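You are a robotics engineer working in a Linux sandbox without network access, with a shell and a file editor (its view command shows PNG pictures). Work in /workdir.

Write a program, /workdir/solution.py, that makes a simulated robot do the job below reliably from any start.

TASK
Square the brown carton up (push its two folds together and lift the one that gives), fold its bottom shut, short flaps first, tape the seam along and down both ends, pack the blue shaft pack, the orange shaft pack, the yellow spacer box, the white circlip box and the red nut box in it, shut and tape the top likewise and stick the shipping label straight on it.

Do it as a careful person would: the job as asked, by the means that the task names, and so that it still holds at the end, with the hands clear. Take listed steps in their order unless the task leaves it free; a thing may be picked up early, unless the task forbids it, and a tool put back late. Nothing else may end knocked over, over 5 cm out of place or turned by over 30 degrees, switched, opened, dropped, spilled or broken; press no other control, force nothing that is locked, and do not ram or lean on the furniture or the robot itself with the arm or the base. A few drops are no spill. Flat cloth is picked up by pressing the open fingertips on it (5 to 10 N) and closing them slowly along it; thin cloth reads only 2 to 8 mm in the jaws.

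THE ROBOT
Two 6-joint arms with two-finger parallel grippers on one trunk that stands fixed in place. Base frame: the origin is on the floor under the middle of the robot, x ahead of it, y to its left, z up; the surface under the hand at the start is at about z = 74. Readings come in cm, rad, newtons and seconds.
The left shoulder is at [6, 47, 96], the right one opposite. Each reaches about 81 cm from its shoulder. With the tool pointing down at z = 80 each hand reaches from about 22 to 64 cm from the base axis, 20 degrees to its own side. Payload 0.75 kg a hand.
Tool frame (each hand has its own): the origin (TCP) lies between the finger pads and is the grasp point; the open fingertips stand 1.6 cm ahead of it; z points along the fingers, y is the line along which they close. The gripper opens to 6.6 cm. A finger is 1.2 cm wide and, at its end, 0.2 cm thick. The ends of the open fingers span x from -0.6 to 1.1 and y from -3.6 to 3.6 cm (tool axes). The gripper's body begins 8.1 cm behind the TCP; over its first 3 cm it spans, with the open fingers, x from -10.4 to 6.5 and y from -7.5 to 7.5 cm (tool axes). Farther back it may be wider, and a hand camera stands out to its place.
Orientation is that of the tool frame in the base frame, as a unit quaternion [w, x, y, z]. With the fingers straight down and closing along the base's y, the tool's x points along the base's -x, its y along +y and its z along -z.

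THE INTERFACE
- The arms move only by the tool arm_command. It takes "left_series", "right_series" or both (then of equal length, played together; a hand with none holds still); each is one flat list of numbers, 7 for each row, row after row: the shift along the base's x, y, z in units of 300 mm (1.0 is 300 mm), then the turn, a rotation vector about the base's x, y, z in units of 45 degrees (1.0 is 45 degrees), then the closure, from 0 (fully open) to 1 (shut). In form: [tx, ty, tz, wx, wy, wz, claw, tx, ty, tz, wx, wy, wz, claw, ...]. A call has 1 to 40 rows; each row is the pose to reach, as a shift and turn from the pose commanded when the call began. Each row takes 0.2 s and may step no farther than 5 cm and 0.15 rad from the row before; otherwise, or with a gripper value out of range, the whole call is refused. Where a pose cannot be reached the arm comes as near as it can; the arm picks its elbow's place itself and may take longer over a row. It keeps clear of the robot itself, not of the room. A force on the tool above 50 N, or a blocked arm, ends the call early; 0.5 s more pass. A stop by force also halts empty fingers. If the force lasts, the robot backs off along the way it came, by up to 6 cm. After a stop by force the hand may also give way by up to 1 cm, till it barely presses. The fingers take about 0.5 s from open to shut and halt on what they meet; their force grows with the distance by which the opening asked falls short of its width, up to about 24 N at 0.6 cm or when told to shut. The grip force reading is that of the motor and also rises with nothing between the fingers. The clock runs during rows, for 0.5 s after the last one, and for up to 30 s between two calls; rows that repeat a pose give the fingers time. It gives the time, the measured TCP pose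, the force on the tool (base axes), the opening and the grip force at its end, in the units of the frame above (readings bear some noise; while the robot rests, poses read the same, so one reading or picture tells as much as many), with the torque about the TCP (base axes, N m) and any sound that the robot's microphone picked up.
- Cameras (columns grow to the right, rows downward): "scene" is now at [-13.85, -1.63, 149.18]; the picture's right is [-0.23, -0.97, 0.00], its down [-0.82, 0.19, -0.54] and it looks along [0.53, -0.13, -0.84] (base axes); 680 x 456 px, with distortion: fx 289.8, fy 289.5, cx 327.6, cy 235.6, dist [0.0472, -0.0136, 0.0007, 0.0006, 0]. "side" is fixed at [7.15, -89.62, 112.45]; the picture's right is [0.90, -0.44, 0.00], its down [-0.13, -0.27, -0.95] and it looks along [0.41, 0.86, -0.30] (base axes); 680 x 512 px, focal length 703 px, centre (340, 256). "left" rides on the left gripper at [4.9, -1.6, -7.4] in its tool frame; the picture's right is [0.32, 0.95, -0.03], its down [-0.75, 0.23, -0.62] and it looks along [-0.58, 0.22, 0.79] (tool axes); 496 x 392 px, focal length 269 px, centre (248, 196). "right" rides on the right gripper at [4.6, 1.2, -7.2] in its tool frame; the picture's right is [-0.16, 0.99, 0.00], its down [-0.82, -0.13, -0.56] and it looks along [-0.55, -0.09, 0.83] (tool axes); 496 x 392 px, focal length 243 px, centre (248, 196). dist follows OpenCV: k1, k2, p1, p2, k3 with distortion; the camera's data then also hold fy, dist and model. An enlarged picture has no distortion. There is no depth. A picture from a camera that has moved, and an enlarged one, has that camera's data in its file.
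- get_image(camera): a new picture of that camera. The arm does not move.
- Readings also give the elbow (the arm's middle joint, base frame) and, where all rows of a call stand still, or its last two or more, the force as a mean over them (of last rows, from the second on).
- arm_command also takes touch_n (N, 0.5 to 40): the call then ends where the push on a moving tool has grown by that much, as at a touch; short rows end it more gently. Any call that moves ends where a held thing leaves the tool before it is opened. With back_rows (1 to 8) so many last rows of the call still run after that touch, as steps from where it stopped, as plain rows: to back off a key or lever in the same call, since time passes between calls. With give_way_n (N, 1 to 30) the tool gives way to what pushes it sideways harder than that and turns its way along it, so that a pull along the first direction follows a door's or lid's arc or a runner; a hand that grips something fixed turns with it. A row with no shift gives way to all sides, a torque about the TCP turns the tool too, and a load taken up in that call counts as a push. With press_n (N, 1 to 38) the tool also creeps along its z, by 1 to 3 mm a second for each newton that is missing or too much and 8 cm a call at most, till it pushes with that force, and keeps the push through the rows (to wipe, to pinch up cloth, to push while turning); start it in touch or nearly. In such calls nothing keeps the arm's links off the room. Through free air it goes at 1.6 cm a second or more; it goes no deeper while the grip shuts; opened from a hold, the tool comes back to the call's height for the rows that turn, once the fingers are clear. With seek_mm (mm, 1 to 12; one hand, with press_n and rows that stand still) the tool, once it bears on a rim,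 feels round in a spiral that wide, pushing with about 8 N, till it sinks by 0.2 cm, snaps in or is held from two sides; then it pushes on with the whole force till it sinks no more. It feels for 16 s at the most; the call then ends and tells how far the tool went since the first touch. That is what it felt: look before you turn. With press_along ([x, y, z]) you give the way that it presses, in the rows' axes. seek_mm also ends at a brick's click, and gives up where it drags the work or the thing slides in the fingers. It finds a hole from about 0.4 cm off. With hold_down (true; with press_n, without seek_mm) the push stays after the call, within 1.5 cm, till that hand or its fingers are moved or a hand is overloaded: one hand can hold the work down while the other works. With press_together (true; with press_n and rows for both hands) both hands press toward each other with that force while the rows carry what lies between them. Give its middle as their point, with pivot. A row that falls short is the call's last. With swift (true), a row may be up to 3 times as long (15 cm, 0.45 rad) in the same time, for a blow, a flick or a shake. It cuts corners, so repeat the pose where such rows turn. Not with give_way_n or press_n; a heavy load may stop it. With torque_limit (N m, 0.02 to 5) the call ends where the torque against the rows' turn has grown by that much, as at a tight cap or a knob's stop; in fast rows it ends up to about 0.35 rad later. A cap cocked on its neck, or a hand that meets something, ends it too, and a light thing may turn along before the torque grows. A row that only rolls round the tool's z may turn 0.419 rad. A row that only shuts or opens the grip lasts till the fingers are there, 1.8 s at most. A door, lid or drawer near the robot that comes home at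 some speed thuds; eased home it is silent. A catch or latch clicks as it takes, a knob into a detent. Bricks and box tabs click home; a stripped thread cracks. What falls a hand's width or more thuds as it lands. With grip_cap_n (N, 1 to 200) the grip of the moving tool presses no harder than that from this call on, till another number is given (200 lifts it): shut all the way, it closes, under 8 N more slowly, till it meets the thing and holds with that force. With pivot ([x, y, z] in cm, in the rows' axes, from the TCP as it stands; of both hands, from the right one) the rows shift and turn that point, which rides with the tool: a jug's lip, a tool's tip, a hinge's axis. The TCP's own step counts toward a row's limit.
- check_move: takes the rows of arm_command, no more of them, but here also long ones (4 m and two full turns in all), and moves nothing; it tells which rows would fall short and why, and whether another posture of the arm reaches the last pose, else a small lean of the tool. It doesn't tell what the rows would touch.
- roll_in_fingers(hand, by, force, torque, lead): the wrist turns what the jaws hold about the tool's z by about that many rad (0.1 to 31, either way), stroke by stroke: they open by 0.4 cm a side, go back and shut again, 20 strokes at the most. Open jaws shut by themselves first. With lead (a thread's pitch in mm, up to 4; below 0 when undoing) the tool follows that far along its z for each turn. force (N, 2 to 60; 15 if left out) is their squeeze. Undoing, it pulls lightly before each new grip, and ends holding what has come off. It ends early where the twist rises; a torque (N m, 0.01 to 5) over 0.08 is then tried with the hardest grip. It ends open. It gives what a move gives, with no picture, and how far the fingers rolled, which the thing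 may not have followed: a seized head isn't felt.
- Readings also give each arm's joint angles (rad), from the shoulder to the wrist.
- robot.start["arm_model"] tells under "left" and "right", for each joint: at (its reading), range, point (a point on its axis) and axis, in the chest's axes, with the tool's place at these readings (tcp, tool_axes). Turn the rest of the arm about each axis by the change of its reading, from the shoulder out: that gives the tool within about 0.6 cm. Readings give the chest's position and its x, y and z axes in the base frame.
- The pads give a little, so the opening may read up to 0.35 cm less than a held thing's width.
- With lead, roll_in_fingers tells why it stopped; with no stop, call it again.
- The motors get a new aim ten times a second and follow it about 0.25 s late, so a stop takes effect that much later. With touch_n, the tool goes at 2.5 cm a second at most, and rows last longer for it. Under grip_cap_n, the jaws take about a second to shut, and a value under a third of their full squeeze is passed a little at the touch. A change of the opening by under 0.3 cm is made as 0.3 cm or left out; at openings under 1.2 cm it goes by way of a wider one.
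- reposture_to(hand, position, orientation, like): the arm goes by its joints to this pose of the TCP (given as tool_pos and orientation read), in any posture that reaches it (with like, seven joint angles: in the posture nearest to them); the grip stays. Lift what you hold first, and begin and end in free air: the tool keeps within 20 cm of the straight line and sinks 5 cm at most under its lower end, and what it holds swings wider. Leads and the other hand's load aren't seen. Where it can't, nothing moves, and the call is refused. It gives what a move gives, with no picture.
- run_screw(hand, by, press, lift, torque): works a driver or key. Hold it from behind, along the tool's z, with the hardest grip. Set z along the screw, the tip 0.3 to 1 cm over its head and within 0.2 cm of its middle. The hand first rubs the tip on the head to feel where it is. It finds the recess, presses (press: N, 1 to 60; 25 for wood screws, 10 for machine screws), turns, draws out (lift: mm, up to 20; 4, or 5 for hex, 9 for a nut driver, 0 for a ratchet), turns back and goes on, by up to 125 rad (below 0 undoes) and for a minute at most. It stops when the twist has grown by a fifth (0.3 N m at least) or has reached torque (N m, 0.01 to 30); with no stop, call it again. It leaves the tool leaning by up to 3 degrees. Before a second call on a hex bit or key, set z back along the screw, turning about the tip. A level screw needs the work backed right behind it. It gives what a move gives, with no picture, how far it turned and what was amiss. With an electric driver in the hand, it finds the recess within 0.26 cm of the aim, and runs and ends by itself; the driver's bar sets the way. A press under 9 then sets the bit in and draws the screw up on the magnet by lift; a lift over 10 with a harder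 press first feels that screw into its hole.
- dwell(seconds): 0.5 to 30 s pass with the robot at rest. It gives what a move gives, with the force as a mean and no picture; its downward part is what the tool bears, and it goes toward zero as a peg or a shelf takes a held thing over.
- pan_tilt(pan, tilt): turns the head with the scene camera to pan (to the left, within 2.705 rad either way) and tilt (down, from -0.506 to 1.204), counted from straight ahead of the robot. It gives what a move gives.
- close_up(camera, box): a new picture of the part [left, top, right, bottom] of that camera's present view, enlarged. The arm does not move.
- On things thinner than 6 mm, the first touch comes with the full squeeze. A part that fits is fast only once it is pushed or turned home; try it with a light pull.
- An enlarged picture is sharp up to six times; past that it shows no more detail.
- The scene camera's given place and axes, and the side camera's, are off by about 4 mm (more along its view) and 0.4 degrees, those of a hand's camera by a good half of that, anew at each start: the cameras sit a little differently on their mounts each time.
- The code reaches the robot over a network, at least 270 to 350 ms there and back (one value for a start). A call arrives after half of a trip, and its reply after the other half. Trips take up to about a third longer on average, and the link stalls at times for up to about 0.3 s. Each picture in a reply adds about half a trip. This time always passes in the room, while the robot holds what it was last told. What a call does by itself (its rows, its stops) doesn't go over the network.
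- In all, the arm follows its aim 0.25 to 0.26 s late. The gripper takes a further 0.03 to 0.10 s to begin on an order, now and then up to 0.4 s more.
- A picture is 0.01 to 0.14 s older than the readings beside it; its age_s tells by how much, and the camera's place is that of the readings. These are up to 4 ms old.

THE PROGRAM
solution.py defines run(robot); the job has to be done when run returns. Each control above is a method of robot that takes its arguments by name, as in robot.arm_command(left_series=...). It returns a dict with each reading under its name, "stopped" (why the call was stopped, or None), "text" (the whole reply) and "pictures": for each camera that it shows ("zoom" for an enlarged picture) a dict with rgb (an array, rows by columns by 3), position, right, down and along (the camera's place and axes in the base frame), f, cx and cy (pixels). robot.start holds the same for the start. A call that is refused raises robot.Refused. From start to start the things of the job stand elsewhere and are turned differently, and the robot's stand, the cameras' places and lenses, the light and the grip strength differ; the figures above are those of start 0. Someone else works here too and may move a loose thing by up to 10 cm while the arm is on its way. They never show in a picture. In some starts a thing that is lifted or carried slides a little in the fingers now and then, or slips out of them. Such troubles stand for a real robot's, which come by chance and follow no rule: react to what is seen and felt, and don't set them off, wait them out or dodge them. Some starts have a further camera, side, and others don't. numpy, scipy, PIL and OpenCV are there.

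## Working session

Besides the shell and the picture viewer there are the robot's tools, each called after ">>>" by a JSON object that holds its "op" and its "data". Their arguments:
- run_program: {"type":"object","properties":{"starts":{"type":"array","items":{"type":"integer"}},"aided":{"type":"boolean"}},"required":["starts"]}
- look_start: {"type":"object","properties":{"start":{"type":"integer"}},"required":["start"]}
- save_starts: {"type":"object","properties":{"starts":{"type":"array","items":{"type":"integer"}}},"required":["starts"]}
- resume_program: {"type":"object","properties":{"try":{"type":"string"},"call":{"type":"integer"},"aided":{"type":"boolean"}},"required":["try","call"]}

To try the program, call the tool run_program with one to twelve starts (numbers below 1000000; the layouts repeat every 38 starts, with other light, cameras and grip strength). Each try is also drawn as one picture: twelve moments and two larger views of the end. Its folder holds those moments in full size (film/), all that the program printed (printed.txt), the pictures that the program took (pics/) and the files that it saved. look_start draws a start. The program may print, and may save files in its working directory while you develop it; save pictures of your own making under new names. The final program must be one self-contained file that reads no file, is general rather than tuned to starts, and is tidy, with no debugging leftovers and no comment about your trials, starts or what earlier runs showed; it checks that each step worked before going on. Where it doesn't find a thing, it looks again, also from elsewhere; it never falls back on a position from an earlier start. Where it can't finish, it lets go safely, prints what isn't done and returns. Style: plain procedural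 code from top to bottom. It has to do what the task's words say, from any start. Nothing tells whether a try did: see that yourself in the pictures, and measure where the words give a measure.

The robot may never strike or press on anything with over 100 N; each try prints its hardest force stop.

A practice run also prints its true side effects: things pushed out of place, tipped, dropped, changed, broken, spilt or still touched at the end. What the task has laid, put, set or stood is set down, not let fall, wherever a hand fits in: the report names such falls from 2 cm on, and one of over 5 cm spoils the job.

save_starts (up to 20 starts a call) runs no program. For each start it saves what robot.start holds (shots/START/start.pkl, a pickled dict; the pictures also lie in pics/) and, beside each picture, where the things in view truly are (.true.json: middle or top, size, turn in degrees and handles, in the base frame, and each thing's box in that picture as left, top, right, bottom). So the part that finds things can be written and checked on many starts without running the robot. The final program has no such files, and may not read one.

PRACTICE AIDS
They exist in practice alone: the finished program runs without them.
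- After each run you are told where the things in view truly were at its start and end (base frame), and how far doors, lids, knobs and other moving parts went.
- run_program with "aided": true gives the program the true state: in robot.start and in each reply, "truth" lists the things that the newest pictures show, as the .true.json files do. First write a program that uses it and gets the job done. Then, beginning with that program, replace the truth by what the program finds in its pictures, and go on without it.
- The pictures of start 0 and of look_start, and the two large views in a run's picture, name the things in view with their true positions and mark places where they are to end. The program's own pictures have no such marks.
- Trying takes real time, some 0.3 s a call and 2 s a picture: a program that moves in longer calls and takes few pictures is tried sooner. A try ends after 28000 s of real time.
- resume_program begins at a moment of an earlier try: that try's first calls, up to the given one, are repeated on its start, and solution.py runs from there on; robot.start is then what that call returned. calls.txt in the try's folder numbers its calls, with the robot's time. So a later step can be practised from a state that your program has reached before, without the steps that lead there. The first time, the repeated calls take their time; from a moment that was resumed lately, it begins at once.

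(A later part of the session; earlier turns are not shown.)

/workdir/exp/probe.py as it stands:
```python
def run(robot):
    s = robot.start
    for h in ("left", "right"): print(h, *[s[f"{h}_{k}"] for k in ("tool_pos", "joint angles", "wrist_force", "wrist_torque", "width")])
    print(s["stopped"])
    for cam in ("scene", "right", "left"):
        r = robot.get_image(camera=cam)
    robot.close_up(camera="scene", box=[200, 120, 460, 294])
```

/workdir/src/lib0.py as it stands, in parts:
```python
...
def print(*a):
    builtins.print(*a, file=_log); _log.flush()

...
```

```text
truly, at the start (base frame, cm): brown carton middle [44.7, 4.1, 74.8], turned -97.0 degrees; blue shaft pack middle [65.1, 14.7, 75.8], turned -92.0 degrees; brown carton inside top [40.3, 4.7, 83.0], turned -97.0 degrees; orange shaft pack middle [65.3, -16.9, 75.8], turned -92.0 degrees; yellow spacer box middle [43.5, 27.1, 76.3], turned 31.0 degrees; white circlip box middle [44.1, 39.5, 76.3], turned 73.0 degrees; red nut box middle [53.8, 29.4, 76.3], turned 66.0 degrees; shipping label middle [64.6, 38.1, 81.9], turned -81.0 degrees; brown carton back bottom flap middle [33.5, -10.6, 75.7], turned to 0.0 degrees (shut 90.0, open 0.0); brown carton front bottom flap middle [35.6, 5.3, 74.8], turned to 0.0 degrees (shut 90.0, open 0.0); brown carton back wall middle [42.6, -11.8, 75.7], turned to 178.0 degrees (shut 90.0, open 0.0); brown carton left bottom flap middle [36.7, 10.7, 75.5], turned to 0.0 degrees (shut 90.0, open 0.0); brown carton right bottom flap middle [33.2, -16.1, 75.1], turned to -0.0 degrees (shut 90.0, open 0.0); brown carton left wall middle [45.4, 9.6, 75.5], turned to 2.0 degrees (shut 90.0, open 0.0); brown carton back top flap middle [51.7, -13.0, 75.7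], turned to 0.0 degrees (shut 90.0, open 0.0); brown carton front top flap middle [53.7, 2.9, 74.8], turned to 0.0 degrees (shut 90.0, open 0.0)
truly, at the end (base frame, cm): brown carton middle [44.9, -11.1, 79.8], turned -53.0 degrees; blue shaft pack middle [35.9, -17.5, 76.7], turned -54.0 degrees; brown carton inside top [38.4, -16.1, 75.4], turned -53.0 degrees; orange shaft pack middle [40.4, -14.3, 76.7], turned -50.0 degrees; yellow spacer box middle [43.4, -22.8, 80.0], turned 128.0 degrees; white circlip box middle [33.2, -9.4, 80.0], turned 129.0 degrees; red nut box middle [38.1, -16.3, 80.0], turned -52.0 degrees; shipping label middle [41.2, -13.4, 85.1], turned -141.0 degrees
truly, parts that move: brown carton back bottom flap turns from 90 (shut) to 0 (open) degrees: 0 at the start, -0.4 to 90.3 on the way, 90 at the end; brown carton front bottom flap turns from 90 (shut) to 0 (open) degrees: 0 at the start, -0.3 to 90.3 on the way, 90 at the end; brown carton back wall turns from 90 (shut) to 0 (open) degrees: 178 at the start, 45 to 178 on the way, 88.1 at the end; brown carton left bottom flap turns from 90 (shut) to 0 (open) degrees: 0 at the start, -14.7 to 102.4 on the way, 89.7 at the end; brown carton right bottom flap turns from 90 (shut) to 0 (open) degrees: -0 at the start, -9.7 to 105.6 on the way, 89.7 at the end; brown carton left wall turns from 90 (shut) to 0 (open) degrees: 2 at the start, 2 to 99.2 on the way, 91.9 at the end; brown carton back top flap turns from 90 (shut) to 0 (open) degrees: 0 at the start, -8.9 to 90.3 on the way, 90.1 at the end; brown carton front top flap turns from 90 (shut) to 0 (open) degrees: 0 at the start, -9.1 to 90.3 on the way, 90.2 at the end

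start 965818: the program ran to its end; ended at 1619 s after 669 calls; force stops 0; side effects: none; picture: runs/146_start965818/film.png
truly, at the start (base frame, cm): brown carton middle [42.1, -16.6, 74.5], turned -120.0 degrees; blue shaft pack middle [55.9, -40.1, 75.6], turned -108.0 degrees; brown carton inside top [38.3, -14.4, 82.7], turned -120.0 degrees; orange shaft pack middle [61.4, -14.3, 75.6], turned -104.0 degrees; yellow spacer box middle [37.3, 18.6, 76.0], turned -66.0 degrees; white circlip box middle [33.8, 9.3, 76.0], turned -10.0 degrees; red nut box middle [46.0, 9.0, 76.0], turned 86.0 degrees; shipping label middle [59.4, 18.9, 81.7], turned -102.0 degrees; brown carton front bottom flap middle [34.3, -12.0, 74.5], turned to 0.0 degrees (shut 90.0, open 0.0); brown carton back wall middle [34.1, -30.5, 75.5], turned to 178.0 degrees (shut 90.0, open 0.0); brown carton left wall middle [44.9, -11.9, 75.2], turned to 2.0 degrees (shut 90.0, open 0.0); brown carton back bottom flap middle [26.2, -25.8, 75.5], turned to 0.0 degrees (shut 90.0, open 0.0); brown carton left bottom flap middle [37.4, -7.5, 75.2], turned to 0.0 degrees (shut 90.0, open 0.0); brown carton front top flap middle [50.0, -21.2, 74.5], turned to 0.0 degrees (shut 90.0, open 0.0); brown carton back top flap middle [42.0, -35.1, 75.5], turned to 0.0 degrees (shut 90.0, open 0.0); brown carton left top flap middle [52.5, -16.3, 75.2], turned to 0.0 degrees (shut 90.0, open 0.0)
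truly, at the end (base frame, cm): brown carton middle [44.1, -11.0, 79.6], turned -53.0 degrees; blue shaft pack middle [39.6, -14.5, 76.5], turned 127.0 degrees; brown carton inside top [37.6, -16.0, 75.1], turned -53.0 degrees; orange shaft pack middle [35.6, -17.4, 76.5], turned 127.0 degrees; yellow spacer box middle [32.5, -9.1, 79.8], turned 127.0 degrees; white circlip box middle [37.7, -16.2, 79.8], turned 127.0 degrees; red nut box middle [42.8, -22.9, 79.8], turned -52.0 degrees; shipping label middle [40.7, -13.4, 84.9], turned -142.0 degrees; red tape gun middle [36.8, -62.1, 77.1], turned -59.0 degrees
truly, parts that move: brown carton front bottom flap turns from 90 (shut) to 0 (open) degrees: 0 at the start, -0.3 to 90.3 on the way, 90 at the end; brown carton back wall turns from 90 (shut) to 0 (open) degrees: 178 at the start, 45 to 178 on the way, 88.8 at the end; brown carton left wall turns from 90 (shut) to 0 (open) degrees: 2 at the start, 2 to 99 on the way, 91.2 at the end; brown carton back bottom flap turns from 90 (shut) to 0 (open) degrees: 0 at the start, -0.5 to 90.3 on the way, 90 at the end; brown carton left bottom flap turns from 90 (shut) to 0 (open) degrees: 0 at the start, -14.4 to 102.2 on the way, 89.7 at the end; brown carton front top flap turns from 90 (shut) to 0 (open) degrees: 0 at the start, -8.8 to 90.3 on the way, 90.2 at the end; brown carton back top flap turns from 90 (shut) to 0 (open) degrees: 0 at the start, -9.9 to 90.3 on the way, 90.1 at the end; brown carton left top flap turns from 90 (shut) to 0 (open) degrees: 0 at the start, -14.6 to 101.4 on the way, 89.9 at the end

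start 84941: the program ran to its end; ended at 644 s after 334 calls; force stops 0; side effects: ct nuts is still touched; picture: runs/146_start84941/film.png
truly, at the start (base frame, cm): brown carton middle [38.9, -7.7, 74.3], turned -100.0 degrees; blue shaft pack middle [60.5, -25.2, 75.3], turned -102.0 degrees; brown carton inside top [34.5, -6.9, 82.5], turned -100.0 degrees; orange shaft pack middle [56.6, -3.4, 75.3], turned -100.0 degrees; yellow spacer box middle [35.9, 28.7, 75.8], turned 153.0 degrees; white circlip box middle [49.7, 10.1, 75.9], turned -41.0 degrees; red nut box middle [65.8, 12.0, 75.8], turned -27.0 degrees; shipping label middle [54.2, 23.1, 81.5], turned -100.0 degrees; brown carton back wall middle [36.1, -23.4, 75.3], turned to 178.0 degrees (shut 90.0, open 0.0); brown carton back top flap middle [45.1, -25.0, 75.3], turned to 0.0 degrees (shut 90.0, open 0.0); brown carton back bottom flap middle [27.1, -21.8, 75.3], turned to 0.0 degrees (shut 90.0, open 0.0); brown carton front top flap middle [47.9, -9.2, 74.3], turned to 0.0 degrees (shut 90.0, open 0.0); brown carton left wall middle [39.9, -2.2, 75.0], turned to 2.0 degrees (shut 90.0, open 0.0); brown carton front bottom flap middle [29.9, -6.1, 74.3], turned to 0.0 degrees (shut 90.0, open 0.0); brown carton left top flap middle [48.5, -3.8, 75.0], turned to 0.0 degrees (shut 90.0, open 0.0); brown carton left bottom flap middle [31.2, -0.7, 75.0], turned to 0.0 degrees (shut 90.0, open 0.0)
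truly, at the end (base frame, cm): brown carton middle [38.9, -7.7, 74.3], turned -100.0 degrees; blue shaft pack middle [60.5, -25.2, 75.3], turned -102.0 degrees; brown carton inside top [34.5, -7.0, 82.5], turned -100.0 degrees; orange shaft pack middle [56.6, -3.4, 75.3], turned -100.0 degrees; yellow spacer box middle [35.9, 28.7, 75.8], turned 153.0 degrees; white circlip box middle [29.9, 22.4, 75.8], turned 60.0 degrees; red nut box middle [66.1, 11.7, 76.0], turned -26.0 degrees; shipping label middle [53.8, 23.4, 81.5], turned -102.0 degrees; label feeder middle [56.4, 22.8, 77.7], turned -102.0 degrees; brown carton left top flap middle [48.5, -3.9, 75.0], turned to 0.0 degrees (shut 90.0, open 0.0); brown carton front top flap middle [47.9, -9.3, 74.3], turned to 0.0 degrees (shut 90.0, open 0.0); brown carton left wall middle [39.9, -2.3, 75.0], turned to 2.0 degrees (shut 90.0, open 0.0); leaflet middle [74.0, -22.0, 87.2], turned -100.0 degrees; brown carton left bottom flap middle [31.3, -0.8, 75.0], turned to 0.0 degrees (shut 90.0, open 0.0); brown carton front bottom flap middle [29.9, -6.1, 74.3], turned to 0.0 degrees (shut 90.0, open 0.0); red tape gun middle [34.5, -51.6, 76.8], turned 8.0 degrees
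truly, parts that move: brown carton back wall turns from 90 (shut) to 0 (open) degrees: 178 at the start, 178 to 178 on the way, 178 at the end; brown carton back top flap turns from 90 (shut) to 0 (open) degrees: 0 at the start, 0 to 0 on the way, 0 at the end; brown carton back bottom flap turns from 90 (shut) to 0 (open) degrees: 0 at the start, 0 to 0 on the way, 0 at the end; brown carton front top flap turns from 90 (shut) to 0 (open) degrees: 0 at the start, 0 to 0 on the way, 0 at the end; brown carton left wall turns from 90 (shut) to 0 (open) degrees: 2 at the start, 2 to 2 on the way, 2 at the end; brown carton front bottom flap turns from 90 (shut) to 0 (open) degrees: 0 at the start, 0 to 0 on the way, 0 at the end; brown carton left top flap turns from 90 (shut) to 0 (open) degrees: 0 at the start, 0 to 0 on the way, 0 at the end; brown carton left bottom flap turns from 90 (shut) to 0 (open) degrees: 0 at the start, 0 to 0 on the way, 0 at the end
Trouble in making room: the red nut box is too heavy at this reach.
Trouble in making room: the red nut box is too heavy at this reach.
Trouble in making room: the red nut box is too heavy at this reach.
Trouble in making room: the red nut box is too heavy at this reach.
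Trouble in making room: the red nut box is too heavy at this reach.
Trouble in making room: the red nut box is too heavy at this reach.

start 201755: the program ran to its end; ended at 813 s after 349 calls; force stops 0; side effects: none; picture: runs/146_start201755/film.png
truly, at the start (base frame, cm): brown carton middle [41.9, -8.0, 73.9], turned -89.0 degrees; blue shaft pack middle [61.2, 15.3, 74.9], turned -100.0 degrees; brown carton inside top [37.4, -8.1, 82.1], turned -89.0 degrees; orange shaft pack middle [62.0, -18.4, 74.9], turned 91.0 degrees; yellow spacer box middle [29.4, 11.2, 75.6], turned 25.0 degrees; white circlip box middle [35.4, 31.5, 75.5], turned -34.0 degrees; red nut box middle [38.9, 17.2, 75.5], turned -65.0 degrees; shipping label middle [47.7, 28.5, 81.1], turned -88.0 degrees; brown carton front bottom flap middle [32.8, -8.2, 73.9], turned to 0.0 degrees (shut 90.0, open 0.0); brown carton left bottom flap middle [33.0, -2.7, 74.6], turned to 0.0 degrees (shut 90.0, open 0.0); label feeder middle [50.3, 28.6, 77.3], turned -88.0 degrees; brown carton back bottom flap middle [33.2, -24.2, 74.9], turned to 0.0 degrees (shut 90.0, open 0.0); brown carton left wall middle [41.8, -2.4, 74.6], turned to 2.0 degrees (shut 90.0, open 0.0); brown carton back wall middle [42.3, -23.9, 74.9], turned to 178.0 degrees (shut 90.0, open 0.0); brown carton right bottom flap middle [33.7, -29.7, 74.2], turned to -0.0 degrees (shut 90.0, open 0.0); brown carton left top flap middle [50.5, -2.2, 74.6], turned to 0.0 degrees (shut 90.0, open 0.0)
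truly, at the end (base frame, cm): brown carton middle [48.6, 22.6, 91.0], turned -23.0 degrees; blue shaft pack middle [61.2, 15.3, 74.9], turned -100.0 degrees; brown carton inside top [52.1, 30.7, 94.1], turned -23.0 degrees; orange shaft pack middle [62.7, -18.4, 74.9], turned 91.0 degrees; yellow spacer box middle [29.0, 23.9, 75.5], turned 180.0 degrees; white circlip box middle [35.4, 31.5, 75.5], turned -34.0 degrees; red nut box middle [25.5, 31.9, 75.5], turned 0.0 degrees; shipping label middle [47.7, 28.5, 81.1], turned -88.0 degrees; brown carton left bottom flap middle [43.3, 34.5, 94.8], turned to 85.9 degrees (shut 90.0, open 0.0); brown carton back bottom flap middle [54.7, 36.6, 97.2], turned to 33.9 degrees (shut 90.0, open 0.0); brown carton left wall middle [39.2, 35.4, 89.9], turned to 89.9 degrees (shut 90.0, open 0.0); brown carton front bottom flap middle [50.2, 26.0, 98.8], turned to 38.0 degrees (shut 90.0, open 0.0); brown carton back wall middle [54.9, 37.5, 88.5], turned to 90.1 degrees (shut 90.0, open 0.0); brown carton left top flap middle [38.6, 34.2, 81.3], turned to 1.0 degrees (shut 90.0, open 0.0); brown carton right bottom flap middle [61.0, 27.0, 94.5], turned to 85.9 degrees (shut 90.0, open 0.0)
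truly, parts that move: brown carton front bottom flap turns from 90 (shut) to 0 (open) degrees: 0 at the start, -0.4 to 72.4 on the way, 38 at the end; brown carton left bottom flap turns from 90 (shut) to 0 (open) degrees: 0 at the start, -15.4 to 103.1 on the way, 85.9 at the end; brown carton back bottom flap turns from 90 (shut) to 0 (open) degrees: 0 at the start, -0.9 to 73.7 on the way, 33.9 at the end; brown carton left wall turns from 90 (shut) to 0 (open) degrees: 2 at the start, 2 to 99.2 on the way, 89.9 at the end; brown carton back wall turns from 90 (shut) to 0 (open) degrees: 178 at the start, 45 to 178 on the way, 90.1 at the end; brown carton right bottom flap turns from 90 (shut) to 0 (open) degrees: -0 at the start, -15 to 109.8 on the way, 85.9 at the end; brown carton left top flap turns from 90 (shut) to 0 (open) degrees: 0 at the start, 0 to 1 on the way, 1 at the end; brown carton front top flap turns from 90 (shut) to 0 (open) degrees: 0 at the start, 0 to 1 on the way, 0.7 at the end
Trouble in shutting and taping its bottom: the flaps do not go down.
Trouble in shutting and taping its bottom: the carton is not as expected.
Trouble in shutting and taping its bottom: the carton is not as expected.
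Trouble in shutting and taping its bottom: the carton is not as expected.
Trouble in shutting and taping its bottom: the carton is not as expected.
Trouble in shutting and taping its bottom: the carton is not as expected.

start 705751: the program ran to its end; ended at 1756 s after 723 calls; force stops 0; side effects: none; picture: runs/146_start705751/film.png
truly, at the start (base frame, cm): brown carton middle [46.7, -3.0, 75.3], turned -86.0 degrees; blue shaft pack middle [66.7, 12.0, 76.3], turned 95.0 degrees; brown carton inside top [42.3, -3.4, 83.5], turned -86.0 degrees; orange shaft pack middle [69.5, -18.8, 76.3], turned -72.0 degrees; yellow spacer box middle [37.2, 23.6, 76.7], turned 82.0 degrees; white circlip box middle [46.9, 34.8, 76.7], turned -90.0 degrees; red nut box middle [47.1, 20.9, 76.7], turned -145.0 degrees; shipping label middle [58.6, 33.3, 82.4], turned -98.0 degrees; brown carton front bottom flap middle [37.6, -3.7, 75.3], turned to 0.0 degrees (shut 90.0, open 0.0); brown carton left bottom flap middle [37.6, 1.8, 76.0], turned to 0.0 degrees (shut 90.0, open 0.0); brown carton left wall middle [46.3, 2.5, 76.0], turned to 2.0 degrees (shut 90.0, open 0.0); brown carton back bottom flap middle [38.8, -19.7, 76.3], turned to 0.0 degrees (shut 90.0, open 0.0); brown carton back wall middle [47.9, -19.0, 76.3], turned to 178.0 degrees (shut 90.0, open 0.0); brown carton front top flap middle [55.8, -2.3, 75.3], turned to 0.0 degrees (shut 90.0, open 0.0); brown carton left top flap middle [55.0, 3.1, 76.0], turned to 0.0 degrees (shut 90.0, open 0.0); brown carton back top flap middle [57.0, -18.3, 76.3], turned to 0.0 degrees (shut 90.0, open 0.0)
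truly, at the end (base frame, cm): brown carton middle [48.3, -10.8, 80.4], turned -53.0 degrees; blue shaft pack middle [44.2, -13.5, 77.3], turned 125.0 degrees; brown carton inside top [41.8, -15.8, 75.9], turned -53.0 degrees; orange shaft pack middle [39.6, -17.1, 77.3], turned -54.0 degrees; yellow spacer box middle [47.4, -22.5, 80.4], turned 128.0 degrees; white circlip box middle [36.7, -9.0, 80.4], turned 127.0 degrees; red nut box middle [42.0, -15.7, 80.4], turned 127.0 degrees; shipping label middle [45.0, -13.2, 85.6], turned -141.0 degrees
truly, parts that move: brown carton front bottom flap turns from 90 (shut) to 0 (open) degrees: 0 at the start, -0.1 to 90.3 on the way, 90 at the end; brown carton left bottom flap turns from 90 (shut) to 0 (open) degrees: 0 at the start, -15.3 to 102.6 on the way, 89.7 at the end; brown carton left wall turns from 90 (shut) to 0 (open) degrees: 2 at the start, 2 to 99 on the way, 91.7 at the end; brown carton back bottom flap turns from 90 (shut) to 0 (open) degrees: 0 at the start, -0.3 to 90.3 on the way, 90 at the end; brown carton back wall turns from 90 (shut) to 0 (open) degrees: 178 at the start, 45 to 178 on the way, 88.3 at the end; brown carton front top flap turns from 90 (shut) to 0 (open) degrees: 0 at the start, -10.8 to 90.3 on the way, 90.2 at the end; brown carton left top flap turns from 90 (shut) to 0 (open) degrees: 0 at the start, -15.6 to 102.1 on the way, 89.9 at the end; brown carton back top flap turns from 90 (shut) to 0 (open) degrees: 0 at the start, -9.5 to 90.3 on the way, 90.1 at the end
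Trouble in packing the blue shaft pack: the blue shaft pack was moved.
```

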